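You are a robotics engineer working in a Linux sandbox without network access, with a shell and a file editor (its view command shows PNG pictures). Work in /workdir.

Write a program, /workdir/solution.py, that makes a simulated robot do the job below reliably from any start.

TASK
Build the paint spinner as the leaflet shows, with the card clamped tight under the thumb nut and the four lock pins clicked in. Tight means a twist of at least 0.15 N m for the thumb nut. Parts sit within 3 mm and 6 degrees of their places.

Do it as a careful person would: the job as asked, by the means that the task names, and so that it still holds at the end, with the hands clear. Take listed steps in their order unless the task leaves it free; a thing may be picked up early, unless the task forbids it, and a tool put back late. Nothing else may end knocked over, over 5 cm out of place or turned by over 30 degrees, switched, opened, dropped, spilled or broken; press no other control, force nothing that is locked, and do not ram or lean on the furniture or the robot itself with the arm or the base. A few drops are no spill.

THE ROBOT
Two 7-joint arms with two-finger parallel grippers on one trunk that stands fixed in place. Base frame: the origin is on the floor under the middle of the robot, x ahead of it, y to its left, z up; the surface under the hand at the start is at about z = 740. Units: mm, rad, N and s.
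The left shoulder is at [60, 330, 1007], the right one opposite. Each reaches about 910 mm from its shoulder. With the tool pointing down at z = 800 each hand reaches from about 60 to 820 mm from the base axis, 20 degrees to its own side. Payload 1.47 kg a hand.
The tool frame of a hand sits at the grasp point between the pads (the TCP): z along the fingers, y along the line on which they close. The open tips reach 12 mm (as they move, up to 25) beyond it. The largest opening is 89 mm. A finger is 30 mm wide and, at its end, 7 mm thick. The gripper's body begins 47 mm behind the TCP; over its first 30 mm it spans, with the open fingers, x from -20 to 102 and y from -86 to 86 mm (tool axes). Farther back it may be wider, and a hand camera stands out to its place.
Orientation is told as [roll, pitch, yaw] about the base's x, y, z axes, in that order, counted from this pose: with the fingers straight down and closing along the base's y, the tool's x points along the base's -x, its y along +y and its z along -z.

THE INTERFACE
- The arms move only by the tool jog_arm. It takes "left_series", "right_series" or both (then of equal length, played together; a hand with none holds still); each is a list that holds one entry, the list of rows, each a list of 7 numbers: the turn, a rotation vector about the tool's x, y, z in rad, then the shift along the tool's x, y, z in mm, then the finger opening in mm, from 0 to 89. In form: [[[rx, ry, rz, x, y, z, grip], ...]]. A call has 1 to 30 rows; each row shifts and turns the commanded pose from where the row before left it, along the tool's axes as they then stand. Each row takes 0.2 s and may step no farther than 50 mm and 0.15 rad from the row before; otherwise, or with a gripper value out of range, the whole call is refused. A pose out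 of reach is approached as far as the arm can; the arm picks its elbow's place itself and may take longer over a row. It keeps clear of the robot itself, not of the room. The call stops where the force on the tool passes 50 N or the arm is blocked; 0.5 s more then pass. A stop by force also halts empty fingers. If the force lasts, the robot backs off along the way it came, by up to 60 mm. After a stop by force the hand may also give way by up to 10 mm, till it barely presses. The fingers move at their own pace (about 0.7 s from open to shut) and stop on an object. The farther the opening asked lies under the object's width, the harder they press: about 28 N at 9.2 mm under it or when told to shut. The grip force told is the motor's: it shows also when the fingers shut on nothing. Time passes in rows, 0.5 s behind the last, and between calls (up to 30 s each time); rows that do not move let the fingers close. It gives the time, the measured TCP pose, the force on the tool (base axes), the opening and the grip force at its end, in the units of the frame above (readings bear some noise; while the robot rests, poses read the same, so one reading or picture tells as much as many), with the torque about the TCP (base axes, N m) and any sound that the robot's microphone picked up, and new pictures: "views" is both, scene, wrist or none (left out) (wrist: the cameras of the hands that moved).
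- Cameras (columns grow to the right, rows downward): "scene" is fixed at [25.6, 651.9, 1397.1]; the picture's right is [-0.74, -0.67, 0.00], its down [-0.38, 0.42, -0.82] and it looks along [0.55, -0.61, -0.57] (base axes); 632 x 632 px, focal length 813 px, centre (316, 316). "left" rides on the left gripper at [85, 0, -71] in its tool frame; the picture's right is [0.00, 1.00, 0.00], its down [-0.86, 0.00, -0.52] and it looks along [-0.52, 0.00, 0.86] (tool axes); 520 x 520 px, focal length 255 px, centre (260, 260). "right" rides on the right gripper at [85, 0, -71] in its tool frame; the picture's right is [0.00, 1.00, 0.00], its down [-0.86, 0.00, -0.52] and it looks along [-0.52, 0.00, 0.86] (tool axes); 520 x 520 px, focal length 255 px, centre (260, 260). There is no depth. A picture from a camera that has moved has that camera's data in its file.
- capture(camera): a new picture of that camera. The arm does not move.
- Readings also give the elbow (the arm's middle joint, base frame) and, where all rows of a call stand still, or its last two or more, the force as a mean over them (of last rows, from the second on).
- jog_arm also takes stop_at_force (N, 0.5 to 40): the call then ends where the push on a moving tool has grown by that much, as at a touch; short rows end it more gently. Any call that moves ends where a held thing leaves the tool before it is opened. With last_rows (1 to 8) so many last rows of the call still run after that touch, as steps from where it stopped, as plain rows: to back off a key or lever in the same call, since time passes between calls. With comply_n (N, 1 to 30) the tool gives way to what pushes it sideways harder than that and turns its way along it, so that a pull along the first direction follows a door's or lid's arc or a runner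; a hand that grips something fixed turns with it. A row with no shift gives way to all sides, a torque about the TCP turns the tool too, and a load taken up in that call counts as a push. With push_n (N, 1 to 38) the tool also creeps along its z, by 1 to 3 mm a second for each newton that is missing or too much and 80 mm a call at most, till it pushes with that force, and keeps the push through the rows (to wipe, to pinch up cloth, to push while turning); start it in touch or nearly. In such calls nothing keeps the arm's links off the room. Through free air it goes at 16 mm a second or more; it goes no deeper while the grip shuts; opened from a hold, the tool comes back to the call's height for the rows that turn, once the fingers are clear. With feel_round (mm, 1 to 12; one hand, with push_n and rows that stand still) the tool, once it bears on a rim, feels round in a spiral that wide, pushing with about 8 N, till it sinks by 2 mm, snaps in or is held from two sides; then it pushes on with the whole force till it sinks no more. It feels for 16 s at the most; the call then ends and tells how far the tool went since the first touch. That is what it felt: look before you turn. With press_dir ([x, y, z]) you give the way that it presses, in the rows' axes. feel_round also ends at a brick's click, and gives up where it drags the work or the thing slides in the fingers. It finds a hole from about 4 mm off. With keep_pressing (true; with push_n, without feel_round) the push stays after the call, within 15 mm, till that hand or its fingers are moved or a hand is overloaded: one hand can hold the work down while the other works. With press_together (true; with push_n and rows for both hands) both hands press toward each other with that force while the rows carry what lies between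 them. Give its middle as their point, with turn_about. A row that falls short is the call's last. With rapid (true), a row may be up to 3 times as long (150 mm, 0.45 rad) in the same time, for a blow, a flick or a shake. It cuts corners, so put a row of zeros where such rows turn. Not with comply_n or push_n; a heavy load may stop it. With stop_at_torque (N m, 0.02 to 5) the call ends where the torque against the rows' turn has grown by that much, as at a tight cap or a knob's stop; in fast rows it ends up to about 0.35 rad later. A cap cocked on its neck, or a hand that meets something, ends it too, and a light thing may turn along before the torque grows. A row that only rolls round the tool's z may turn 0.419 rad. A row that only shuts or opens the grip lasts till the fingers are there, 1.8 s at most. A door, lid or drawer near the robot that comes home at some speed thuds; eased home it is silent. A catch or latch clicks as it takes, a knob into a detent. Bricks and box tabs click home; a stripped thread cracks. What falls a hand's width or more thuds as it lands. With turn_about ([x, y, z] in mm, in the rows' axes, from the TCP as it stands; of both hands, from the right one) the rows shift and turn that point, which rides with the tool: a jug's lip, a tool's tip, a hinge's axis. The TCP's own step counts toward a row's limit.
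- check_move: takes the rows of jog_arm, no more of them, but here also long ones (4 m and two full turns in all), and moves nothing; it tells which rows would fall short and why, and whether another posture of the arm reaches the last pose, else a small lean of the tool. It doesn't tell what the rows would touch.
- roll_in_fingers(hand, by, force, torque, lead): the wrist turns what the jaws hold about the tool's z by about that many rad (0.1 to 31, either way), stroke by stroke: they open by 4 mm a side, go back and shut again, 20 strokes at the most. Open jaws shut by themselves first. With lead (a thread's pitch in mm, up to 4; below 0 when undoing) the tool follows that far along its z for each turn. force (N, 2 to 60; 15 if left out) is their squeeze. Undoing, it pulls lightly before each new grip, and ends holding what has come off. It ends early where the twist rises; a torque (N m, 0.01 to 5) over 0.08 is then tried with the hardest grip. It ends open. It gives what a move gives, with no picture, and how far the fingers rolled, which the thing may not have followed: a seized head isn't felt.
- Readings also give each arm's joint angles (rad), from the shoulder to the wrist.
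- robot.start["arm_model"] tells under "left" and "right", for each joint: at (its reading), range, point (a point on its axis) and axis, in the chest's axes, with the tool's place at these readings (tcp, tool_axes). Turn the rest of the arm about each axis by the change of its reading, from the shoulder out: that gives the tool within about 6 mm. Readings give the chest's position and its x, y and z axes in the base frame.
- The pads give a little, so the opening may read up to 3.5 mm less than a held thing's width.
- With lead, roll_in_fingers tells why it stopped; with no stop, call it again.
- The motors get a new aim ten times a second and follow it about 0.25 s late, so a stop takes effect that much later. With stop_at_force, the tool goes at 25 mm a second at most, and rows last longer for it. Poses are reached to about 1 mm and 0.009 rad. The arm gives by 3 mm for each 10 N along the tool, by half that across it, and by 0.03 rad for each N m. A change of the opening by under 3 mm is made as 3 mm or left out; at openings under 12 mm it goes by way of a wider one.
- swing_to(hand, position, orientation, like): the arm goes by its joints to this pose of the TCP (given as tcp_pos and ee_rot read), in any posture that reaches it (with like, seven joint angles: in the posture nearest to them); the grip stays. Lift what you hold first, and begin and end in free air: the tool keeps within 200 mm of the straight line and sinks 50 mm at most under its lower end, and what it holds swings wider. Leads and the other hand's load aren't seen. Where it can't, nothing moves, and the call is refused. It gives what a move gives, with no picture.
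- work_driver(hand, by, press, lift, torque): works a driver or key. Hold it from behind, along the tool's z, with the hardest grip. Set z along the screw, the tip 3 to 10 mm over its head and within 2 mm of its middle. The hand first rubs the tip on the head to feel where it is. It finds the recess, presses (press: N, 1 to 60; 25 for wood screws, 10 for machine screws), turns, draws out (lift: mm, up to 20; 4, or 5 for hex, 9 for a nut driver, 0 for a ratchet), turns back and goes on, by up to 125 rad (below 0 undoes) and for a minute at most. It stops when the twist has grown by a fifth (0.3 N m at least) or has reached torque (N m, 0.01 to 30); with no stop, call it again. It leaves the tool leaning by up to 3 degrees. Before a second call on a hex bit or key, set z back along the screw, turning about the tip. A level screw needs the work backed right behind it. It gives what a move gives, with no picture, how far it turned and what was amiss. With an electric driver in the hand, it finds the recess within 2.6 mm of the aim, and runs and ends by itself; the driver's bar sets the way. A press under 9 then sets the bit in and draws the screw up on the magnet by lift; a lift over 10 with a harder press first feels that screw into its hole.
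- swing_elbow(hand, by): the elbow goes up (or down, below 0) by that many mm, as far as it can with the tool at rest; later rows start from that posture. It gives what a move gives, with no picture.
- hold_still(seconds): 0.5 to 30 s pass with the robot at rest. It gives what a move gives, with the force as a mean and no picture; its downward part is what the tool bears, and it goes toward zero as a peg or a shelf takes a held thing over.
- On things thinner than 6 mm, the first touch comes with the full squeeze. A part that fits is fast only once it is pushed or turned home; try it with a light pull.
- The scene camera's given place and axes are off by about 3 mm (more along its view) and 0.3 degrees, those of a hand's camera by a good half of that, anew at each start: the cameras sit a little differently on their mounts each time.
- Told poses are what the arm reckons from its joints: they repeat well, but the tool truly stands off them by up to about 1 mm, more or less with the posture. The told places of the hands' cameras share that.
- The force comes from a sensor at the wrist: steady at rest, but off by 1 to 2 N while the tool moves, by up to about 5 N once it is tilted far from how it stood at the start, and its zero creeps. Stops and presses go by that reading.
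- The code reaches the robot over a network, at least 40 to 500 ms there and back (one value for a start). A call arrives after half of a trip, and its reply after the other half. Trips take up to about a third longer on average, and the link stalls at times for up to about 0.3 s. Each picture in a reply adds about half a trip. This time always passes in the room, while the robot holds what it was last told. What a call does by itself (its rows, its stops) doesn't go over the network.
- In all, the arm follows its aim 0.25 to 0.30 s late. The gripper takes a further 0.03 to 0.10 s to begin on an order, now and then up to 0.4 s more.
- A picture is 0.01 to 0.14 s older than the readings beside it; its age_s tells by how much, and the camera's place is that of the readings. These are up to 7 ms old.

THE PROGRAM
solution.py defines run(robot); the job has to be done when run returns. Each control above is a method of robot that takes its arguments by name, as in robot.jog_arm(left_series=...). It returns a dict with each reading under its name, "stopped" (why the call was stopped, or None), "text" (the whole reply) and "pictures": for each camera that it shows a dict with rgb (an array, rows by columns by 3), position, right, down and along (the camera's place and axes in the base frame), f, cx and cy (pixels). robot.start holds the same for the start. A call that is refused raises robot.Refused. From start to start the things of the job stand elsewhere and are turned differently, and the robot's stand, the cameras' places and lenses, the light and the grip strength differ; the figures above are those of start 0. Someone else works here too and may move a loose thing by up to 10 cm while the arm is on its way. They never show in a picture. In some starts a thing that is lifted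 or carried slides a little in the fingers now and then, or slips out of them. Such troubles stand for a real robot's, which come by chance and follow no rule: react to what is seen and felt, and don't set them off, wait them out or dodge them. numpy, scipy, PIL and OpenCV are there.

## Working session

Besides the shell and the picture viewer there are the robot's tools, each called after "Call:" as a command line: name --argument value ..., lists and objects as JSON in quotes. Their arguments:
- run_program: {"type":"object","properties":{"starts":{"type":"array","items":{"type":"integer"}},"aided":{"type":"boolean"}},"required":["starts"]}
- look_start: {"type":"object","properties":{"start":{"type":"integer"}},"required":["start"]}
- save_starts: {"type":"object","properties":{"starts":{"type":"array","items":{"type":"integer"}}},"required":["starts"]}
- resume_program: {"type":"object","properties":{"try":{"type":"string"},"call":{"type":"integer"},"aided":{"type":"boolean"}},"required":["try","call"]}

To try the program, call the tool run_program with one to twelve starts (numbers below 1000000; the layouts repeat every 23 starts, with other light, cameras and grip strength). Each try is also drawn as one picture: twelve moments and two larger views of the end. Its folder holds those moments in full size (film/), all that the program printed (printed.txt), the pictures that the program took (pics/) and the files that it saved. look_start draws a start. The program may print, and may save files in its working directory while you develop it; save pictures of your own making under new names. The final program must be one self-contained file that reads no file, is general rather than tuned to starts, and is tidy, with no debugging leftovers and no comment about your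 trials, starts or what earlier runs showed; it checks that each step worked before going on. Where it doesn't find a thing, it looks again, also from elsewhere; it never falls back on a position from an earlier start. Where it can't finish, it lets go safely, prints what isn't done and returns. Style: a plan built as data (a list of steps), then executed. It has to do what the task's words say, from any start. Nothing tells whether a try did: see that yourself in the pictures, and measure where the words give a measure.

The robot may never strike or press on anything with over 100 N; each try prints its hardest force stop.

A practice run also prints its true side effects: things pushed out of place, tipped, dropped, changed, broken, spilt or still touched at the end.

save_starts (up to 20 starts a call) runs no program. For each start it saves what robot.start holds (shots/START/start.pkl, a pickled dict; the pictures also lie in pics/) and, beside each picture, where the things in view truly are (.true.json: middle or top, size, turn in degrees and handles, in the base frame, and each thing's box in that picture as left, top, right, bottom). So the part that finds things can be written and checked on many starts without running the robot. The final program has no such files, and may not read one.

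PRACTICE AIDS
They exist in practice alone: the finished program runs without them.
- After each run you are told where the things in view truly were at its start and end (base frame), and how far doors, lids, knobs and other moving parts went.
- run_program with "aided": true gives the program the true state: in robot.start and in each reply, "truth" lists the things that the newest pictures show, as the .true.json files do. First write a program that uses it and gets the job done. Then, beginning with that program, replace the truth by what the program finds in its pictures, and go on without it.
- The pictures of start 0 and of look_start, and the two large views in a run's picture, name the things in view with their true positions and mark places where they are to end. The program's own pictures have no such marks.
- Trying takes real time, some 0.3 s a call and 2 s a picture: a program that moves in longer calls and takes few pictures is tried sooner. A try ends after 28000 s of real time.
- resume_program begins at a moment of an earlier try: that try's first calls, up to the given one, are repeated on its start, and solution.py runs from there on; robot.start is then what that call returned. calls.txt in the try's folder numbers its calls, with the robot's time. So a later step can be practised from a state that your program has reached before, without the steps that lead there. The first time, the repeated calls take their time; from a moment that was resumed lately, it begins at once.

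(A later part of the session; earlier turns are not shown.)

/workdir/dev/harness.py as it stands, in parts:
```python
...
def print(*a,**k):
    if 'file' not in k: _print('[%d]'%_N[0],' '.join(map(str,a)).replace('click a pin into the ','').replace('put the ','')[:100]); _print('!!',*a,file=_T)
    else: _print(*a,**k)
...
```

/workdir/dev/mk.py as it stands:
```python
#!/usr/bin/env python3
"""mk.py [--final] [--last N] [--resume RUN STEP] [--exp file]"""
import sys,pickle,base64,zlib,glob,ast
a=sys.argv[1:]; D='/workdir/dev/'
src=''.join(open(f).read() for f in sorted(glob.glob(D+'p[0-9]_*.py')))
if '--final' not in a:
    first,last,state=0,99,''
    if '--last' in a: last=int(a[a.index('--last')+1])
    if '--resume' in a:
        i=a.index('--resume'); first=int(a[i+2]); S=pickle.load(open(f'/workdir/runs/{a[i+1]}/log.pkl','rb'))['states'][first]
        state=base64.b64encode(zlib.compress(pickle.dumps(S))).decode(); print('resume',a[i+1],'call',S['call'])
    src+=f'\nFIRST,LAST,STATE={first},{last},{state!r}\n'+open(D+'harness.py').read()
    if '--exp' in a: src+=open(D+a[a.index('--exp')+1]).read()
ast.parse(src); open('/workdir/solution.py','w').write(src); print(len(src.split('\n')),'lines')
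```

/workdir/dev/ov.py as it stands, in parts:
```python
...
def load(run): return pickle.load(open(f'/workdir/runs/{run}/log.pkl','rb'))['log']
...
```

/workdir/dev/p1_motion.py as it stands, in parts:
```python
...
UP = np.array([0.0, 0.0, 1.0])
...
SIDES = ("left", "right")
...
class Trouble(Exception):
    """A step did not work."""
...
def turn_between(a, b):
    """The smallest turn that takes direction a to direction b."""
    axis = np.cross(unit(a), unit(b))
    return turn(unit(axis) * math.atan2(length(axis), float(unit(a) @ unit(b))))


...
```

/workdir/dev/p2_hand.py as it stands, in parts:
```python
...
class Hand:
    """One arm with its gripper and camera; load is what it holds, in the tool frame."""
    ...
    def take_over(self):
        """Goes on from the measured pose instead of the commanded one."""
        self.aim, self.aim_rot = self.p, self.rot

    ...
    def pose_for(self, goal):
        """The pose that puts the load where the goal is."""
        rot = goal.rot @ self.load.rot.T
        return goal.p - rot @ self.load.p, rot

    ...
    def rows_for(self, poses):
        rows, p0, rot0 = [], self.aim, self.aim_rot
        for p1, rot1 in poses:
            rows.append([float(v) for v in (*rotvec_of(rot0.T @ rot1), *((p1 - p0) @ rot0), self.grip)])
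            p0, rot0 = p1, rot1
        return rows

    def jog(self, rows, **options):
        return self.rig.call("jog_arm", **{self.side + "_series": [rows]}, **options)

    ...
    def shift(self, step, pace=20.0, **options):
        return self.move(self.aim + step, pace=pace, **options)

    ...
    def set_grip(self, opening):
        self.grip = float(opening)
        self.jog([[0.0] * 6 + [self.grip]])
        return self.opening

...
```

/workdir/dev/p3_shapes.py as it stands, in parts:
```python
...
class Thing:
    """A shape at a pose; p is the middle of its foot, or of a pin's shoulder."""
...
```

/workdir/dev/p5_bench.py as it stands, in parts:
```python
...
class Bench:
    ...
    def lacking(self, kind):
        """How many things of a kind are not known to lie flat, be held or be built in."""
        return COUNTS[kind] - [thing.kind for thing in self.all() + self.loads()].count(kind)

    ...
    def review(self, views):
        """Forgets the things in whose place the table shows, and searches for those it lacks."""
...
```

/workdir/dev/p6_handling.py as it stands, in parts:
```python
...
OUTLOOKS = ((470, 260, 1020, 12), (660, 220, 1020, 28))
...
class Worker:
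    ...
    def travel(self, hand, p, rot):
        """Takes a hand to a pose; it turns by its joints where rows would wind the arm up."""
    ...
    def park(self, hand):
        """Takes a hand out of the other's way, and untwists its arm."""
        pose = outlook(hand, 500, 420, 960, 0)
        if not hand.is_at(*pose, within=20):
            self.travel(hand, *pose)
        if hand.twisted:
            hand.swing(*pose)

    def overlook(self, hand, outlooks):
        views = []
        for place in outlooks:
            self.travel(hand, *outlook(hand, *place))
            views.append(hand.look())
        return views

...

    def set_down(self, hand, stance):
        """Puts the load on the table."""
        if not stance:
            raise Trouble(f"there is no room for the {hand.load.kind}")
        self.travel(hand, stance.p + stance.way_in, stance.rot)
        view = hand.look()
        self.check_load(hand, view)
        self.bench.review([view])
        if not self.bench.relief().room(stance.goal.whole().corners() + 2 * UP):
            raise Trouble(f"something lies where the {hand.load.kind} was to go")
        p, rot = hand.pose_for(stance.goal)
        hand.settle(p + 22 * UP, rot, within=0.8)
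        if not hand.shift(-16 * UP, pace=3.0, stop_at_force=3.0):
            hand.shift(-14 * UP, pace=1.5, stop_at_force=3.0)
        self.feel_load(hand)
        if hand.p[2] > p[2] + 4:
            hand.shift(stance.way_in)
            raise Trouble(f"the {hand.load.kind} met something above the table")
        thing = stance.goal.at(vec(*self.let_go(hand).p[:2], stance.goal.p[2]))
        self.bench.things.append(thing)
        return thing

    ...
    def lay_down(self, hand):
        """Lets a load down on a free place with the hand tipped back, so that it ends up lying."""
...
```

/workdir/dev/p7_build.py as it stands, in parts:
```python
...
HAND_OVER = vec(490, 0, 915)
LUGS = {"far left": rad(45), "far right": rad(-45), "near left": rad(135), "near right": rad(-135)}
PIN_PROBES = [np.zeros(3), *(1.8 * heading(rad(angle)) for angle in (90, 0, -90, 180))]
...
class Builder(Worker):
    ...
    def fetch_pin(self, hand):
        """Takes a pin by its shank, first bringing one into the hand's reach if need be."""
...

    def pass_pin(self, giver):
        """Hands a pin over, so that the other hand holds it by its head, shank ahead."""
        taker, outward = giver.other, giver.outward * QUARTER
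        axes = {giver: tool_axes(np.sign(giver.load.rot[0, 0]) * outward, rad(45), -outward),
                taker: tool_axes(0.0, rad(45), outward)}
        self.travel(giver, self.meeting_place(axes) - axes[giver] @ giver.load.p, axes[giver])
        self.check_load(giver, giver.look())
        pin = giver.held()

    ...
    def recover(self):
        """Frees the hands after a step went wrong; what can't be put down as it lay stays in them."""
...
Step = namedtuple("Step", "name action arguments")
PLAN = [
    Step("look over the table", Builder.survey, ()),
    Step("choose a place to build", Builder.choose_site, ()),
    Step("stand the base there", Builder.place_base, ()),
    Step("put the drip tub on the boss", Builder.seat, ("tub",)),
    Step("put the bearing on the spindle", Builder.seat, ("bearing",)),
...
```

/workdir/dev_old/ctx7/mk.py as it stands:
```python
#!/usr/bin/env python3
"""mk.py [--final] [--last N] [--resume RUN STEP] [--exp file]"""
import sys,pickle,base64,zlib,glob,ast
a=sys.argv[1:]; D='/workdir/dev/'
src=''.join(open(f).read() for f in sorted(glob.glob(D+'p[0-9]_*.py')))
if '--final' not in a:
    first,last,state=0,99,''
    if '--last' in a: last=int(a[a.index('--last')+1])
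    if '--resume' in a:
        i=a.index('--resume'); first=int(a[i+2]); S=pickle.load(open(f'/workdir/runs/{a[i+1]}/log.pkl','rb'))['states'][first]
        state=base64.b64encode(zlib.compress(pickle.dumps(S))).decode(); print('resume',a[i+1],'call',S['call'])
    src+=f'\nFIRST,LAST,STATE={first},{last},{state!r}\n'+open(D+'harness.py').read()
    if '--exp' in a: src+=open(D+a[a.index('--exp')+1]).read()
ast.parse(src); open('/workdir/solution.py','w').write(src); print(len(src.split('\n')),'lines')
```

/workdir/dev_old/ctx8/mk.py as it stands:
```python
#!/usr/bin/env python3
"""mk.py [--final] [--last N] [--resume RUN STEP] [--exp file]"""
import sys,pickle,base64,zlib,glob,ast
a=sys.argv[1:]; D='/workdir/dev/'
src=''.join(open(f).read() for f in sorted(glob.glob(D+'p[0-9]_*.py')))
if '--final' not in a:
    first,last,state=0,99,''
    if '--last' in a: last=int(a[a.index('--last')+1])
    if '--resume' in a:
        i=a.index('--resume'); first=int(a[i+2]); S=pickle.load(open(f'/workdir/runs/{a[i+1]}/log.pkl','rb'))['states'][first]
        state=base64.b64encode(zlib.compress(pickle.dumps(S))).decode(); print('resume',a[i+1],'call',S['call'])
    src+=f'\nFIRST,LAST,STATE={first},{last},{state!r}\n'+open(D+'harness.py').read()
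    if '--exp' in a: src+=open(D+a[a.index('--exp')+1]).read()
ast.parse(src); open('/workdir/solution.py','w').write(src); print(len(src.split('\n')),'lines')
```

```bash
cd /workdir/dev; cat > x_drop.py <<'E'

import random
_R=[None]; _TODO={'base':1,'tub':1,'bearing':1,'platter':1,'nut':1,'collar':1,'pin':0}
_follow=Hand.follow
def _follow2(h,poses):
    if _R[0] is None: _R[0]=random.Random(int(1000*_B[0].rig.reading['left_joint angles'][0]*7+SEED+h.mount[0]*1000))
    by=[f.name for f in traceback.extract_stack()]
    k=h.load.kind if h.load else None
    if k in _TODO and _TODO[k]>0 and len(poses)>5 and by[-3] in WHO and (k!='pin' or by[-3]==_WHO[0]):
        _TODO[k]-=1
        n=_R[0].randint(5,min(len(poses),19))
        rows=h.rows_for(poses[:n])
        for r in rows[-2:]: r[6]=h.opening+12
        h.jog(rows); h.take_over(); h.shift(25*UP); h.set_grip(0)
        raise Trouble('INDUCED %s row %d/%d at %s'%(k,n,len(poses),np.round(h.p)))
    return _follow(h,poses)
Hand.follow=_follow2
WHO=('seat','set_down','pass_pin','fake'); _WHO=[None]
_need=[None]
def fake(b,lug):
    hand=b.hands[SIDES.index(lug.split()[1])]
    if _need[0]!=lug:
        _need[0]=lug; _TODO['pin']=1; _WHO[0]='pass_pin' if lug in('far left','near right') else 'fake'
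    if not hand.load:
        b.pass_pin(b.fetch_pin(hand.other))
    hole,rot=b.hole(lug); axes=rot@hand.load.rot
    p,rot=hand.pose_for(Thing("pin",hole,turn_between(axes[:,0],-UP)@axes))
    b.travel(hand,p+55*UP,rot)
    b.lay_down(hand)
    if b.bench.lacking('pin'):
        b.recover()
    if b.bench.lacking('pin'):
        for h in b.hands:
            b.park(h.other); b.bench.review(b.overlook(h,OUTLOOKS))
        b.recover()
    print('pins lacking',b.bench.lacking('pin'))
PLAN[8]=Step('skip',lambda b:None,())
for i,lug in enumerate(LUGS): PLAN[10+i]=Step('fake '+lug,fake,(lug,))
SEED=0
E
python3 mk.py --exp x_drop.py
```

```text
2324 lines
```

Call:
run_program --starts '[0,2,4,6,8,10,12,14,16,18,20,22]' --aided true

```text
start 0: the program ran to its end; ended at 243 s after 170 calls; force stops 0; side effects: none; picture: runs/050_start0/film.png
truly, at the start (base frame, mm): spinner base middle [703.0, -13.0, 768.0], turned -8.0 degrees; drip tub middle [736.0, 238.0, 755.0], turned -9.0 degrees; thrust bearing middle [594.0, -88.0, 745.0], turned -36.0 degrees; spinner platter middle [525.0, 309.0, 757.0], turned 142.0 degrees; spin card middle [536.0, -204.0, 759.0], turned -71.0 degrees; splash collar middle [743.0, -207.0, 759.0], turned -75.0 degrees; thumb nut middle [425.0, -183.0, 747.0], turned -18.0 degrees; lock pin middle [597.0, -41.0, 747.0], turned 59.0 degrees; lock pin middle [804.0, 14.0, 747.0], turned -4.0 degrees; lock pin middle [611.0, -310.0, 747.0], turned 108.0 degrees; lock pin middle [499.0, 202.0, 747.0], turned -105.0 degrees; platter rest middle [505.0, 125.0, 749.0], turned -90.0 degrees; card rest middle [536.0, -204.0, 749.0], turned -71.0 degrees; pin holder middle [505.0, -50.0, 748.0], turned -90.0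 degrees
truly, at the end (base frame, mm): spinner base middle [600.0, 81.0, 768.0], turned 0.0 degrees; drip tub middle [697.0, 104.0, 767.0], turned -44.0 degrees; thrust bearing middle [594.0, -88.0, 745.0], turned -36.0 degrees; spinner platter middle [525.0, 309.0, 757.0], turned 142.0 degrees; spin card middle [536.0, -204.0, 759.0], turned -71.0 degrees; splash collar middle [743.0, -207.0, 759.0], turned -75.0 degrees; thumb nut middle [425.0, -183.0, 747.0], turned -18.0 degrees; lock pin middle [597.0, -41.0, 747.0], turned 59.0 degrees; lock pin middle [804.0, 14.0, 747.0], turned -4.0 degrees; lock pin middle [611.0, -310.0, 747.0], turned 108.0 degrees; lock pin middle [499.0, 202.0, 747.0], turned -105.0 degrees; platter rest middle [505.0, 125.0, 749.0], turned -90.0 degrees; card rest middle [536.0, -204.0, 749.0], turned -71.0 degrees; pin holder middle [505.0, -50.0, 748.0], turned -90.0 degrees
[46] stand the base there: INDUCED base row 5/8 at [650.  33. 848.]
[86] drip tub on the boss: INDUCED tub row 11/16 at [627.  99. 882.]
[101] drip tub on the boss: the tub is not where it was
[113] drip tub on the boss: the tub is not where it was
[125] drip tub on the boss: the tub is not where it was
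[137] drip tub on the boss: the tub is not where it was
[149] drip tub on the boss: the tub is not where it was
[161] drip tub on the boss: the tub is not where it was
[167] drip tub on the boss: the tub is not where it was
[170] Not done: drip tub on the boss; bearing on the spindle; platter on the bearing; card on the stud; th
calls 170 time 243.2

start 2: the program ran to its end; ended at 293 s after 171 calls; force stops 0; side effects: none; picture: runs/050_start2/film.png
truly, at the start (base frame, mm): spinner base middle [683.0, -37.0, 768.0], turned 179.0 degrees; drip tub middle [650.0, 194.0, 755.0], turned 92.0 degrees; thrust bearing middle [451.0, -145.0, 745.0], turned 70.0 degrees; spinner platter middle [457.0, 127.0, 758.0], turned -112.0 degrees; spin card middle [494.0, -241.0, 759.0], turned -87.0 degrees; splash collar middle [577.0, -412.0, 759.0], turned -48.0 degrees; thumb nut middle [664.0, -144.0, 747.0], turned 18.0 degrees; lock pin middle [457.0, 295.0, 747.0], turned 97.0 degrees; lock pin middle [591.0, -152.0, 747.0], turned -16.0 degrees; lock pin middle [419.0, -99.0, 747.0], turned 8.0 degrees; lock pin middle [615.0, -213.0, 747.0], turned 2.0 degrees; platter rest middle [505.0, 125.0, 749.0], turned -90.0 degrees; pin holder middle [505.0, -50.0, 748.0], turned -90.0 degrees; card rest middle [494.0, -241.0, 749.0], turned -87.0 degrees
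truly, at the end (base frame, mm): spinner base middle [595.0, 1.0, 768.0], turned 180.0 degrees; drip tub middle [633.0, 100.0, 767.0], turned 94.0 degrees; thrust bearing middle [451.0, -145.0, 745.0], turned 70.0 degrees; spinner platter middle [457.0, 127.0, 758.0], turned -112.0 degrees; spin card middle [494.0, -241.0, 759.0], turned -87.0 degrees; splash collar middle [577.0, -412.0, 759.0], turned -48.0 degrees; thumb nut middle [664.0, -144.0, 747.0], turned 18.0 degrees; lock pin middle [457.0, 295.0, 747.0], turned 97.0 degrees; lock pin middle [591.0, -152.0, 747.0], turned -16.0 degrees; lock pin middle [419.0, -99.0, 747.0], turned 8.0 degrees; lock pin middle [615.0, -213.0, 747.0], turned 2.0 degrees; platter rest middle [505.0, 125.0, 749.0], turned -90.0 degrees; card rest middle [494.0, -241.0, 749.0], turned -87.0 degrees; pin holder middle [505.0, -50.0, 748.0], turned -90.0 degrees
[43] stand the base there: INDUCED base row 6/7 at [593.   0. 847.]
[79] drip tub on the boss: INDUCED tub row 9/15 at [622.  98. 883.]
[88] drip tub on the boss: the tub is not where it was
[100] drip tub on the boss: the tub is not where it was
[112] drip tub on the boss: the tub is not where it was
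[132] drip tub on the boss: the tub is not where it was
[144] drip tub on the boss: the tub is not where it was
[156] drip tub on the boss: the tub is not where it was
[168] drip tub on the boss: the tub is not where it was
[171] Not done: drip tub on the boss; bearing on the spindle; platter on the bearing; card on the stud; th
calls 171 time 292.5

start 4: the program ran to its end; ended at 321 s after 208 calls; force stops 0; side effects: none; picture: runs/050_start4/film.png
truly, at the start (base frame, mm): spinner base middle [732.0, -47.0, 768.0], turned 76.0 degrees; drip tub middle [734.0, 129.0, 755.0], turned -94.0 degrees; thrust bearing middle [729.0, 290.0, 745.0], turned 140.0 degrees; spinner platter middle [687.0, 325.0, 757.0], turned -81.0 degrees; spin card middle [494.0, -178.0, 759.0], turned -69.0 degrees; splash collar middle [742.0, -245.0, 759.0], turned 169.0 degrees; thumb nut middle [525.0, -341.0, 747.0], turned -138.0 degrees; lock pin middle [616.0, -3.0, 747.0], turned -146.0 degrees; lock pin middle [618.0, 148.0, 747.0], turned -31.0 degrees; lock pin middle [602.0, -299.0, 747.0], turned -40.0 degrees; card rest middle [494.0, -178.0, 749.0], turned -69.0 degrees
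truly, at the end (base frame, mm): spinner base middle [640.0, 2.0, 768.0], turned 90.0 degrees; drip tub middle [673.0, 282.0, 775.0], turned -56.0 degrees; spinner platter middle [691.0, 328.0, 757.0], turned -82.0 degrees; spin card middle [494.0, -178.0, 759.0], turned -69.0 degrees; splash collar middle [742.0, -245.0, 759.0], turned 169.0 degrees; thumb nut middle [525.0, -341.0, 747.0], turned -138.0 degrees; lock pin middle [481.0, 254.0, 747.0], turned 41.0 degrees; lock pin middle [614.0, -392.0, 747.0], turned -90.0 degrees; lock pin middle [618.0, 148.0, 747.0], turned -31.0 degrees; lock pin middle [602.0, -299.0, 747.0], turned -40.0 degrees; card rest middle [494.0, -178.0, 749.0], turned -69.0 degrees; platter rest middle [555.0, 175.0, 749.0], turned -90.0 degrees; pin holder middle [555.0, 0.0, 748.0], turned -90.0 degrees
[45] stand the base there: INDUCED tub row 11/17 at [606. 292. 857.]
[87] stand the base there: INDUCED base row 7/8 at [636.   0. 847.]
[121] drip tub on the boss: the tub is not where it was
[133] drip tub on the boss: the tub is not where it was
[145] drip tub on the boss: the tub is not where it was
[157] drip tub on the boss: the tub is not where it was
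[169] drip tub on the boss: the tub is not where it was
[181] drip tub on the boss: the tub is not where it was
[193] drip tub on the boss: the tub is not where it was
[205] drip tub on the boss: the tub is not where it was
[208] Not done: drip tub on the boss; bearing on the spindle; platter on the bearing; card on the stud; th
calls 208 time 321.3

start 6: the program ran to its end; ended at 218 s after 153 calls; force stops 0; side effects: none; picture: runs/050_start6/film.png
truly, at the start (base frame, mm): spinner base middle [657.0, -23.0, 768.0], turned -92.0 degrees; drip tub middle [743.0, 274.0, 755.0], turned 164.0 degrees; thrust bearing middle [506.0, 347.0, 745.0], turned -148.0 degrees; spinner platter middle [542.0, 221.0, 757.0], turned 22.0 degrees; spin card middle [509.0, -241.0, 759.0], turned -78.0 degrees; splash collar middle [681.0, -304.0, 759.0], turned -61.0 degrees; thumb nut middle [462.0, -353.0, 747.0], turned -145.0 degrees; lock pin middle [548.0, -25.0, 747.0], turned 16.0 degrees; lock pin middle [610.0, 87.0, 747.0], turned 17.0 degrees; lock pin middle [439.0, -54.0, 747.0], turned 138.0 degrees; lock pin middle [414.0, -267.0, 747.0], turned 103.0 degrees; platter rest middle [505.0, 125.0, 749.0], turned -90.0 degrees; card rest middle [509.0, -241.0, 749.0], turned -78.0 degrees; pin holder middle [505.0, -50.0, 748.0], turned -90.0 degrees
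truly, at the end (base frame, mm): spinner base middle [595.0, -30.0, 768.0], turned -90.0 degrees; drip tub middle [673.0, 22.0, 768.0], turned 122.0 degrees; thrust bearing middle [506.0, 347.0, 745.0], turned -148.0 degrees; spinner platter middle [542.0, 221.0, 757.0], turned 22.0 degrees; spin card middle [509.0, -241.0, 759.0], turned -78.0 degrees; splash collar middle [681.0, -304.0, 759.0], turned -61.0 degrees; thumb nut middle [462.0, -353.0, 747.0], turned -145.0 degrees; lock pin middle [548.0, -390.0, 747.0], turned 90.0 degrees; lock pin middle [610.0, 87.0, 747.0], turned 17.0 degrees; lock pin middle [439.0, -54.0, 747.0], turned 138.0 degrees; lock pin middle [414.0, -267.0, 747.0], turned 103.0 degrees; platter rest middle [505.0, 125.0, 749.0], turned -90.0 degrees; card rest middle [509.0, -241.0, 749.0], turned -78.0 degrees; pin holder middle [505.0, -50.0, 748.0], turned -90.0 degrees
[66] stand the base there: INDUCED base row 5/6 at [595. -28. 844.]
[99] drip tub on the boss: INDUCED tub row 12/16 at [617.   3. 875.]
[114] drip tub on the boss: the tub is not where it was
[120] drip tub on the boss: the tub is not where it was
[126] drip tub on the boss: the tub is not where it was
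[132] drip tub on the boss: the tub is not where it was
[138] drip tub on the boss: the tub is not where it was
[144] drip tub on the boss: the tub is not where it was
[150] drip tub on the boss: the tub is not where it was
[153] Not done: drip tub on the boss; bearing on the spindle; platter on the bearing; card on the stud; th
calls 153 time 217.9

start 8: the program ran to its end; ended at 724 s after 476 calls; force stops 0; side effects: none; picture: runs/050_start8/film.png
truly, at the start (base frame, mm): spinner base middle [660.0, 29.0, 768.0], turned -91.0 degrees; drip tub middle [704.0, 231.0, 755.0], turned 51.0 degrees; thrust bearing middle [628.0, 385.0, 745.0], turned 92.0 degrees; spinner platter middle [516.0, 354.0, 757.0], turned -172.0 degrees; spin card middle [523.0, -137.0, 759.0], turned -101.0 degrees; splash collar middle [793.0, -130.0, 759.0], turned -102.0 degrees; thumb nut middle [586.0, -309.0, 747.0], turned 122.0 degrees; lock pin middle [515.0, 163.0, 747.0], turned -26.0 degrees; lock pin middle [517.0, 28.0, 747.0], turned 88.0 degrees; lock pin middle [459.0, 45.0, 747.0], turned 78.0 degrees; lock pin middle [784.0, 69.0, 747.0], turned -32.0 degrees; platter rest middle [555.0, 225.0, 749.0], turned -90.0 degrees; card rest middle [523.0, -137.0, 749.0], turned -101.0 degrees; pin holder middle [555.0, 50.0, 748.0], turned -90.0 degrees
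truly, at the end (base frame, mm): spinner base middle [641.0, 1.0, 768.0], turned -90.0 degrees; drip tub middle [667.0, -46.0, 785.0], turned 26.0 degrees; thrust bearing middle [628.0, 385.0, 745.0], turned 92.0 degrees; spinner platter middle [516.0, 354.0, 757.0], turned -172.0 degrees; spin card middle [523.0, -137.0, 759.0], turned -101.0 degrees; splash collar middle [795.0, -132.0, 759.0], turned -102.0 degrees; thumb nut middle [586.0, -309.0, 747.0], turned 122.0 degrees; lock pin middle [515.0, 163.0, 747.0], turned -26.0 degrees; lock pin middle [517.0, 28.0, 747.0], turned 88.0 degrees; lock pin middle [459.0, 45.0, 747.0], turned 78.0 degrees; lock pin middle [725.0, 403.0, 747.0], turned -90.0 degrees; card rest middle [523.0, -137.0, 749.0], turned -101.0 degrees; platter rest middle [555.0, 225.0, 749.0], turned -90.0 degrees; pin holder middle [555.0, 50.0, 748.0], turned -90.0 degrees
[79] drip tub on the boss: INDUCED tub row 13/15 at [642. -32. 883.]
[136] drip tub on the boss: the tub is not to be seen
[193] drip tub on the boss: the tub is not to be seen
[249] drip tub on the boss: the tub is not to be seen
[305] drip tub on the boss: the tub is not to be seen
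[361] drip tub on the boss: the tub is not to be seen
[417] drip tub on the boss: the tub is not to be seen
[472] drip tub on the boss: the tub is not to be seen
[476] Not done: drip tub on the boss; bearing on the spindle; platter on the bearing; card on the stud; th
calls 476 time 723.6

start 10: the program ran to its end; ended at 396 s after 207 calls; force stops 0; side effects: none; picture: runs/050_start10/film.png
truly, at the start (base frame, mm): spinner base middle [610.0, -17.0, 768.0], turned -100.0 degrees; drip tub middle [656.0, 330.0, 755.0], turned -30.0 degrees; thrust bearing middle [603.0, 127.0, 745.0], turned 86.0 degrees; spinner platter middle [481.0, 371.0, 757.0], turned -114.0 degrees; spin card middle [574.0, -212.0, 759.0], turned -97.0 degrees; splash collar middle [751.0, -235.0, 759.0], turned -136.0 degrees; thumb nut middle [430.0, -66.0, 747.0], turned -47.0 degrees; lock pin middle [674.0, 108.0, 747.0], turned 7.0 degrees; lock pin middle [710.0, 72.0, 747.0], turned 26.0 degrees; lock pin middle [719.0, -95.0, 747.0], turned -141.0 degrees; lock pin middle [448.0, 26.0, 747.0], turned 124.0 degrees; platter rest middle [505.0, 175.0, 749.0], turned -90.0 degrees; pin holder middle [505.0, 0.0, 748.0], turned -90.0 degrees; card rest middle [574.0, -212.0, 749.0], turned -97.0 degrees
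truly, at the end (base frame, mm): spinner base middle [596.0, 0.0, 768.0], turned -90.0 degrees; drip tub middle [602.0, -109.0, 766.0], turned 1.0 degrees; thrust bearing middle [603.0, 127.0, 745.0], turned 86.0 degrees; spinner platter middle [481.0, 371.0, 757.0], turned -114.0 degrees; spin card middle [600.0, -118.0, 754.0], turned 85.0 degrees; splash collar middle [751.0, -235.0, 759.0], turned -136.0 degrees; thumb nut middle [430.0, -66.0, 747.0], turned -47.0 degrees; lock pin middle [674.0, 108.0, 747.0], turned 7.0 degrees; lock pin middle [708.0, 468.0, 747.0], turned -91.0 degrees; lock pin middle [719.0, -95.0, 747.0], turned -141.0 degrees; lock pin middle [448.0, 26.0, 747.0], turned 124.0 degrees; platter rest middle [505.0, 175.0, 749.0], turned -90.0 degrees; card rest middle [573.0, -218.0, 749.0], turned -97.0 degrees; pin holder middle [505.0, 0.0, 748.0], turned -90.0 degrees
[65] stand the base there: INDUCED base row 5/6 at [595.   0. 844.]
[102] drip tub on the boss: INDUCED tub row 19/19 at [598. -63. 882.]
[118] drip tub on the boss: the tub is not where it was
[133] drip tub on the boss: the tub is not where it was
[147] drip tub on the boss: the tub is not where it was
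[161] drip tub on the boss: the tub is not where it was
[175] drip tub on the boss: the tub is not where it was
[189] drip tub on the boss: the tub is not where it was
[204] drip tub on the boss: the tub is not where it was
[207] Not done: drip tub on the boss; bearing on the spindle; platter on the bearing; card on the stud; th
calls 207 time 395.4

start 12: the program ran to its end; ended at 569 s after 316 calls; force stops 0; side effects: none; picture: runs/050_start12/film.png
truly, at the start (base frame, mm): spinner base middle [559.0, -119.0, 768.0], turned 175.0 degrees; drip tub middle [663.0, 151.0, 755.0], turned -19.0 degrees; thrust bearing middle [544.0, 123.0, 745.0], turned 160.0 degrees; spinner platter middle [395.0, 229.0, 757.0], turned 42.0 degrees; spin card middle [401.0, -283.0, 759.0], turned -79.0 degrees; splash collar middle [617.0, -288.0, 759.0], turned -94.0 degrees; thumb nut middle [509.0, -391.0, 747.0], turned -72.0 degrees; lock pin middle [399.0, -113.0, 747.0], turned -33.0 degrees; lock pin middle [513.0, 214.0, 747.0], turned 170.0 degrees; lock pin middle [518.0, 77.0, 747.0], turned 74.0 degrees; lock pin middle [690.0, -85.0, 747.0], turned -131.0 degrees; card rest middle [401.0, -283.0, 749.0], turned -79.0 degrees; platter rest middle [455.0, 75.0, 749.0], turned -90.0 degrees; pin holder middle [455.0, -100.0, 748.0], turned -90.0 degrees
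truly, at the end (base frame, mm): spinner base middle [562.0, -69.0, 768.0], turned -180.0 degrees; drip tub middle [635.0, -65.0, 773.0], turned 25.0 degrees; thrust bearing middle [544.0, 123.0, 745.0], turned 160.0 degrees; spinner platter middle [395.0, 229.0, 757.0], turned 42.0 degrees; spin card middle [401.0, -283.0, 759.0], turned -79.0 degrees; splash collar middle [617.0, -288.0, 759.0], turned -94.0 degrees; thumb nut middle [509.0, -391.0, 747.0], turned -72.0 degrees; lock pin middle [399.0, -113.0, 747.0], turned -33.0 degrees; lock pin middle [513.0, 214.0, 747.0], turned 170.0 degrees; lock pin middle [518.0, 77.0, 747.0], turned 74.0 degrees; lock pin middle [752.0, -129.0, 747.0], turned 139.0 degrees; pin holder middle [455.0, -100.0, 748.0], turned -90.0 degrees; platter rest middle [455.0, 75.0, 749.0], turned -90.0 degrees; card rest middle [401.0, -283.0, 749.0], turned -79.0 degrees
[45] stand the base there: INDUCED base row 6/7 at [585. -20. 844.]
[80] drip tub on the boss: INDUCED tub row 12/14 at [598. -51. 884.]
[144] drip tub on the boss: the tub is not where it was
[199] drip tub on the boss: the tub is not to be seen
[256] drip tub on the boss: the tub is not to be seen
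[270] drip tub on the boss: the tub is not where it was
[284] drip tub on the boss: the tub is not where it was
[298] drip tub on the boss: the tub is not where it was
[312] drip tub on the boss: the tub is not where it was
[316] Not done: drip tub on the boss; bearing on the spindle; platter on the bearing; card on the stud; th
calls 316 time 568.5

start 14: the program ran to its end; ended at 239 s after 157 calls; force stops 0; side effects: none; picture: runs/050_start14/film.png
truly, at the start (base frame, mm): spinner base middle [710.0, 106.0, 768.0], turned -177.0 degrees; drip tub middle [837.0, 282.0, 755.0], turned 116.0 degrees; thrust bearing middle [497.0, 260.0, 745.0], turned 105.0 degrees; spinner platter middle [512.0, 195.0, 758.0], turned -37.0 degrees; spin card middle [514.0, -203.0, 759.0], turned -80.0 degrees; splash collar middle [737.0, -74.0, 759.0], turned -40.0 degrees; thumb nut middle [701.0, -299.0, 747.0], turned -68.0 degrees; lock pin middle [546.0, -110.0, 747.0], turned 157.0 degrees; lock pin middle [469.0, -90.0, 747.0], turned -110.0 degrees; lock pin middle [484.0, 22.0, 747.0], turned 101.0 degrees; lock pin middle [617.0, -254.0, 747.0], turned -155.0 degrees; card rest middle [514.0, -203.0, 749.0], turned -80.0 degrees; pin holder middle [555.0, 0.0, 748.0], turned -90.0 degrees; platter rest middle [555.0, 175.0, 749.0], turned -90.0 degrees
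truly, at the end (base frame, mm): spinner base middle [646.0, -1.0, 768.0], turned 180.0 degrees; drip tub middle [646.0, -1.0, 777.0], turned 90.0 degrees; thrust bearing middle [631.0, 71.0, 745.0], turned 68.0 degrees; spinner platter middle [512.0, 196.0, 758.0], turned -36.0 degrees; spin card middle [514.0, -203.0, 759.0], turned -80.0 degrees; splash collar middle [669.0, -245.0, 764.0], turned -17.0 degrees; lock pin middle [546.0, -110.0, 747.0], turned 157.0 degrees; lock pin middle [469.0, -90.0, 747.0], turned -110.0 degrees; lock pin middle [484.0, 22.0, 747.0], turned 101.0 degrees; lock pin middle [691.0, -282.0, 747.0], turned -47.0 degrees; card rest middle [514.0, -203.0, 749.0], turned -80.0 degrees; platter rest middle [555.0, 175.0, 749.0], turned -90.0 degrees; pin holder middle [555.0, 0.0, 748.0], turned -90.0 degrees
[49] stand the base there: INDUCED collar row 10/16 at [ 638. -345.  840.]
[67] stand the base there: INDUCED base row 8/8 at [644.   1. 846.]
[108] drip tub on the boss: INDUCED tub row 8/21 at [747. 251. 888.]
[151] bearing on the spindle: INDUCED bearing row 8/13 at [574. 122. 872.]
[154] bearing on the spindle: no hand can get at it
[154] bearing on the spindle: no hand can get at it
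[154] bearing on the spindle: no hand can get at it
[154] bearing on the spindle: no hand can get at it
[154] bearing on the spindle: no hand can get at it
[154] bearing on the spindle: no hand can get at it
[154] bearing on the spindle: no hand can get at it
[157] Not done: bearing on the spindle; platter on the bearing; card on the stud; thumb nut on the stud; s
calls 157 time 238.9

start 16: the program ran to its end; ended at 1285 s after 791 calls; force stops 0; side effects: none; picture: runs/050_start16/film.png
truly, at the start (base frame, mm): spinner base middle [691.0, 154.0, 768.0], turned -97.0 degrees; drip tub middle [771.0, 402.0, 755.0], turned -68.0 degrees; thrust bearing middle [601.0, 512.0, 745.0], turned 148.0 degrees; spinner platter middle [510.0, 282.0, 765.0], turned -96.0 degrees; spin card middle [490.0, -67.0, 759.0], turned -79.0 degrees; splash collar middle [686.0, -32.0, 759.0], turned 125.0 degrees; thumb nut middle [517.0, -217.0, 747.0], turned 60.0 degrees; lock pin middle [576.0, 173.0, 747.0], turned -84.0 degrees; lock pin middle [436.0, 119.0, 747.0], turned 45.0 degrees; lock pin middle [515.0, 446.0, 747.0], turned 131.0 degrees; lock pin middle [604.0, -247.0, 747.0], turned -57.0 degrees; platter rest middle [508.0, 256.0, 749.0], turned -126.0 degrees; card rest middle [490.0, -67.0, 749.0], turned -79.0 degrees; pin holder middle [505.0, 100.0, 748.0], turned -90.0 degrees
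truly, at the end (base frame, mm): spinner base middle [626.0, 0.0, 768.0], turned -90.0 degrees; drip tub middle [625.0, 0.0, 777.0], turned -90.0 degrees; spin card middle [625.0, 1.0, 802.0], turned -63.0 degrees; splash collar middle [626.0, -1.0, 806.0], turned -180.0 degrees; thumb nut middle [625.0, 0.0, 820.0], turned 56.0 degrees; lock pin middle [596.0, 204.0, 747.0], turned 62.0 degrees; lock pin middle [710.0, 249.0, 747.0], turned -179.0 degrees; lock pin middle [635.0, -29.0, 814.0], turned -20.0 degrees; lock pin middle [542.0, -219.0, 747.0], turned -91.0 degrees; pin holder middle [505.0, 100.0, 748.0], turned -90.0 degrees; card rest middle [489.0, -70.0, 749.0], turned -79.0 degrees; platter rest middle [508.0, 256.0, 749.0], turned -126.0 degrees
[43] stand the base there: INDUCED collar row 14/15 at [ 708. -440.  839.]
[65] stand the base there: INDUCED base row 5/9 at [666.  92. 846.]
[101] drip tub on the boss: INDUCED tub row 9/15 at [699. 173. 859.]
[112] drip tub on the boss: the tub slipped out of the fingers
[113] drip tub on the boss: the left hand was stopped: stopped in row 1 (left hand): the held thing left t
[153] bearing on the spindle: INDUCED bearing row 10/19 at [612. 274. 855.]
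[192] platter on the bearing: INDUCED platter row 9/13 at [587.  93. 888.]
[201] platter on the bearing: the platter is not where it was
[286] thumb nut on the stud: INDUCED nut row 9/12 at [598. -53. 892.]
[353] fake far left: INDUCED pin row 8/12 at [ 602. -269.  866.]
[395] pins lacking 0
[428] fake far right: INDUCED pin row 13/14 at [688. -61. 903.]
[435] fake far right: the pin does not lie as it seemed
[466] fake far right: the pin slipped out of the fingers
[518] pins lacking 1
[549] fake near left: INDUCED pin row 5/21 at [ 599. -180.  910.]
[556] fake near left: the pin does not lie as it seemed
[613] fake near left: the left hand was stopped: stopped in row 15 (left hand): the held thing left the to
[670] pins lacking 1
[683] fake near right: INDUCED pin row 9/21 at [623. 316. 846.]
[689] fake near right: the pin does not lie as it seemed
[710] fake near right: the pin does not lie as it seemed
[787] pins lacking 1
[790] The paint spinner is built.
calls 790 time 1285.1

start 18: the program ran to its end; ended at 807 s after 520 calls; force stops 0; side effects: none; picture: runs/050_start18/film.png
truly, at the start (base frame, mm): spinner base middle [760.0, 75.0, 768.0], turned 121.0 degrees; drip tub middle [707.0, 362.0, 755.0], turned 120.0 degrees; thrust bearing middle [500.0, 432.0, 745.0], turned -173.0 degrees; spinner platter middle [531.0, 334.0, 757.0], turned -156.0 degrees; spin card middle [555.0, -125.0, 759.0], turned -90.0 degrees; splash collar middle [758.0, -175.0, 759.0], turned 180.0 degrees; thumb nut middle [463.0, -177.0, 747.0], turned -38.0 degrees; lock pin middle [595.0, -218.0, 747.0], turned -163.0 degrees; lock pin middle [471.0, -74.0, 747.0], turned -34.0 degrees; lock pin middle [699.0, -43.0, 747.0], turned -154.0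 degrees; lock pin middle [615.0, 36.0, 747.0], turned 166.0 degrees; card rest middle [555.0, -125.0, 749.0], turned -90.0 degrees; platter rest middle [555.0, 225.0, 749.0], turned -90.0 degrees; pin holder middle [555.0, 50.0, 748.0], turned -90.0 degrees
truly, at the end (base frame, mm): spinner base middle [640.0, 0.0, 768.0], turned 90.0 degrees; drip tub middle [677.0, 14.0, 790.0], turned 122.0 degrees; thrust bearing middle [500.0, 432.0, 745.0], turned -173.0 degrees; spinner platter middle [531.0, 334.0, 757.0], turned -156.0 degrees; spin card middle [555.0, -125.0, 759.0], turned -90.0 degrees; splash collar middle [758.0, -175.0, 759.0], turned 180.0 degrees; thumb nut middle [463.0, -177.0, 747.0], turned -38.0 degrees; lock pin middle [595.0, -218.0, 747.0], turned -163.0 degrees; lock pin middle [471.0, -74.0, 747.0], turned -34.0 degrees; lock pin middle [694.0, -326.0, 747.0], turned 90.0 degrees; lock pin middle [694.0, 198.0, 747.0], turned -90.0 degrees; card rest middle [555.0, -125.0, 749.0], turned -90.0 degrees; platter rest middle [555.0, 225.0, 749.0], turned -90.0 degrees; pin holder middle [555.0, 50.0, 748.0], turned -90.0 degrees
[83] stand the base there: INDUCED base row 5/9 at [712.  46. 847.]
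[123] drip tub on the boss: INDUCED tub row 15/18 at [646.   6. 879.]
[180] drip tub on the boss: the tub is not to be seen
[237] drip tub on the boss: the tub is not to be seen
[293] drip tub on the boss: the tub is not to be seen
[349] drip tub on the boss: the tub is not to be seen
[405] drip tub on the boss: the tub is not to be seen
[461] drip tub on the boss: the tub is not to be seen
[516] drip tub on the boss: the tub is not to be seen
[520] Not done: drip tub on the boss; bearing on the spindle; platter on the bearing; card on the stud; th
calls 520 time 807.0

start 20: the program ran to its end; ended at 1104 s after 749 calls; force stops 0; side effects: none; picture: runs/050_start20/film.png
truly, at the start (base frame, mm): spinner base middle [704.0, 15.0, 768.0], turned 105.0 degrees; drip tub middle [690.0, 347.0, 755.0], turned -84.0 degrees; thrust bearing middle [489.0, 37.0, 745.0], turned -167.0 degrees; spinner platter middle [506.0, 154.0, 757.0], turned 68.0 degrees; spin card middle [601.0, -161.0, 759.0], turned -98.0 degrees; splash collar middle [771.0, -277.0, 759.0], turned 35.0 degrees; thumb nut middle [737.0, -131.0, 747.0], turned 1.0 degrees; lock pin middle [474.0, 261.0, 747.0], turned 172.0 degrees; lock pin middle [548.0, -317.0, 747.0], turned 6.0 degrees; lock pin middle [802.0, -103.0, 747.0], turned -141.0 degrees; lock pin middle [482.0, -246.0, 747.0], turned 29.0 degrees; platter rest middle [557.0, 176.0, 749.0], turned -90.0 degrees; pin holder middle [555.0, 0.0, 748.0], turned -90.0 degrees; card rest middle [601.0, -161.0, 749.0], turned -98.0 degrees
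truly, at the end (base frame, mm): spinner base middle [645.0, 0.0, 768.0], turned -1.0 degrees; drip tub middle [646.0, 0.0, 777.0], turned -91.0 degrees; spinner platter middle [645.0, -1.0, 801.0], turned 53.0 degrees; spin card middle [645.0, 0.0, 802.0], turned -98.0 degrees; splash collar middle [647.0, -1.0, 806.0], turned 90.0 degrees; thumb nut middle [645.0, -1.0, 820.0], turned -16.0 degrees; lock pin middle [599.0, 69.0, 747.0], turned 104.0 degrees; lock pin middle [590.0, -297.0, 747.0], turned 92.0 degrees; lock pin middle [802.0, -103.0, 747.0], turned -141.0 degrees; lock pin middle [773.0, -365.0, 747.0], turned -136.0 degrees; platter rest middle [554.0, 186.0, 749.0], turned -89.0 degrees; card rest middle [601.0, -164.0, 749.0], turned -96.0 degrees; pin holder middle [555.0, 0.0, 748.0], turned -90.0 degrees
[45] stand the base there: INDUCED base row 5/7 at [663.   5. 845.]
[54] stand the base there: the base is not where it was
[98] drip tub on the boss: INDUCED tub row 10/19 at [667. 208. 884.]
[136] bearing on the spindle: the bearing slipped out of the fingers
[150] bearing on the spindle: INDUCED bearing row 8/9 at [645.   0. 892.]
[197] platter on the bearing: INDUCED platter row 8/11 at [605.  44. 896.]
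[279] thumb nut on the stud: INDUCED nut row 7/9 at [ 732. -123.  851.]
[335] splash collar on the tub: INDUCED collar row 17/18 at [645.  62. 922.]
[380] fake far left: INDUCED pin row 8/38 at [ 498. -238.  819.]
[421] pins lacking 0
[456] fake far right: INDUCED pin row 11/15 at [656.  15. 905.]
[477] fake far right: the left hand was stopped: stopped in row 10 (left hand): the held thing left the to
[510] fake far right: the right hand was stopped: stopped in row 11 (right hand): the held thing left the 
[574] pins lacking 0
[584] fake near left: the right hand was stopped: stopped in row 15 (right hand): the held thing left the 
[618] fake near left: INDUCED pin row 10/21 at [ 560. -108.  908.]
[661] pins lacking 0
[676] fake near right: INDUCED pin row 7/18 at [562. 302. 842.]
[682] fake near right: the pin does not lie as it seemed
[745] pins lacking 0
[748] The paint spinner is built.
calls 748 time 1103.8

start 22: the program ran to its end; ended at 733 s after 481 calls; force stops 0; side effects: none; picture: runs/050_start22/film.png
truly, at the start (base frame, mm): spinner base middle [662.0, -3.0, 768.0], turned 97.0 degrees; drip tub middle [687.0, 225.0, 755.0], turned -2.0 degrees; thrust bearing middle [763.0, 351.0, 745.0], turned 63.0 degrees; spinner platter middle [500.0, 426.0, 757.0], turned -167.0 degrees; spin card middle [465.0, -90.0, 759.0], turned -89.0 degrees; splash collar middle [750.0, -204.0, 759.0], turned 61.0 degrees; thumb nut middle [569.0, -212.0, 747.0], turned -67.0 degrees; lock pin middle [789.0, 4.0, 747.0], turned -47.0 degrees; lock pin middle [430.0, 108.0, 747.0], turned -173.0 degrees; lock pin middle [429.0, -7.0, 747.0], turned -39.0 degrees; lock pin middle [496.0, -223.0, 747.0], turned 172.0 degrees; platter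 rest middle [505.0, 225.0, 749.0], turned -90.0 degrees; card rest middle [465.0, -90.0, 749.0], turned -89.0 degrees; pin holder middle [505.0, 50.0, 748.0], turned -90.0 degrees
truly, at the end (base frame, mm): spinner base middle [595.0, 1.0, 768.0], turned 90.0 degrees; drip tub middle [645.0, 32.0, 784.0], turned -3.0 degrees; thrust bearing middle [763.0, 351.0, 745.0], turned 63.0 degrees; spinner platter middle [500.0, 426.0, 757.0], turned -167.0 degrees; spin card middle [465.0, -90.0, 759.0], turned -89.0 degrees; splash collar middle [750.0, -204.0, 759.0], turned 61.0 degrees; thumb nut middle [569.0, -212.0, 747.0], turned -67.0 degrees; lock pin middle [789.0, 4.0, 747.0], turned -47.0 degrees; lock pin middle [430.0, 108.0, 747.0], turned -173.0 degrees; lock pin middle [429.0, -7.0, 747.0], turned -39.0 degrees; lock pin middle [496.0, -223.0, 747.0], turned 172.0 degrees; card rest middle [465.0, -90.0, 749.0], turned -89.0 degrees; platter rest middle [505.0, 225.0, 749.0], turned -90.0 degrees; pin holder middle [505.0, 50.0, 748.0], turned -90.0 degrees
[46] stand the base there: INDUCED base row 6/6 at [594.   1. 847.]
[84] drip tub on the boss: INDUCED tub row 12/16 at [621.  33. 883.]
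[141] drip tub on the boss: the tub is not to be seen
[197] drip tub on the boss: the tub is not to be seen
[254] drip tub on the boss: the tub is not to be seen
[310] drip tub on the boss: the tub is not to be seen
[366] drip tub on the boss: the tub is not to be seen
[422] drip tub on the boss: the tub is not to be seen
[477] drip tub on the boss: the tub is not to be seen
[481] Not done: drip tub on the boss; bearing on the spindle; platter on the bearing; card on the stud; th
calls 481 time 732.8
```

```bash
cd /workdir/dev; cat > _t.py <<'E'
import ov,pickle
args=[]
for s in (0,2,4,6,8,10,12,18,22):
    run=f'050_start{s}'; L=ov.load(run)
    k=[i for i,e in enumerate(L) if e['by'][-1]=='look_over']
    calls=[int(l.split('call ')[1].split()[0].strip(')')) for l in open(f'/workdir/runs/{run}/trace.txt') if l.startswith('== STEP 3')]
    i=[i for i in k if L[i]['call']>calls[0]][0] if s!=4 else k[0]
    t=[t for t in L[i]['truth'] if t['name']=='drip tub']
    print(run,i,len(L),t)
    args.append(f'{run}/{i}:full')
import subprocess; subprocess.run(['python3','ov.py','x','3','400']+args)
E
python3 _t.py
```

```text
050_start0 16 43 [{'name': 'drip tub', 'centre': [697.0, 104.0, 767.0], 'size': [137.0, 137.0, 30.0], 'yaw': -44.0, 'tilt': 11, 'foot_top_z': [734.0, 800.0]}]
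050_start2 14 43 [{'name': 'drip tub', 'centre': [633.0, 100.0, 767.0], 'size': [137.0, 137.0, 30.0], 'yaw': 94.0, 'tilt': 10, 'foot_top_z': [735.0, 798.0]}]
050_start4 7 50 [{'name': 'drip tub', 'centre': [673.0, 282.0, 775.0], 'size': [137.0, 137.0, 30.0], 'yaw': -56.0, 'tilt': 18, 'foot_top_z': [730.0, 820.0]}]
050_start6 17 34 [{'name': 'drip tub', 'centre': [673.0, 22.0, 768.0], 'size': [137.0, 137.0, 30.0], 'yaw': 122.0, 'tilt': 12, 'foot_top_z': [737.0, 799.0]}]
050_start8 14 113 [{'name': 'drip tub', 'centre': [667.0, -46.0, 785.0], 'size': [137.0, 137.0, 30.0], 'yaw': 26.0, 'tilt': 29, 'foot_top_z': [734.0, 836.0]}]
050_start10 19 48 [{'name': 'drip tub', 'centre': [602.0, -109.0, 766.0], 'size': [137.0, 137.0, 30.0], 'yaw': 1.0, 'tilt': 10, 'foot_top_z': [738.0, 795.0]}]
050_start12 14 75 [{'name': 'drip tub', 'centre': [629.0, -70.0, 782.0], 'size': [137.0, 137.0, 30.0], 'yaw': 23.0, 'tilt': 26, 'foot_top_z': [729.0, 835.0]}]
050_start18 22 121 [{'name': 'drip tub', 'centre': [677.0, 14.0, 790.0], 'size': [137.0, 137.0, 30.0], 'yaw': 122.0, 'tilt': 34, 'foot_top_z': [733.0, 846.0]}]
050_start22 16 115 [{'name': 'drip tub', 'centre': [645.0, 32.0, 784.0], 'size': [137.0, 137.0, 30.0], 'yaw': -3.0, 'tilt': 27, 'foot_top_z': [728.0, 840.0]}]
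```

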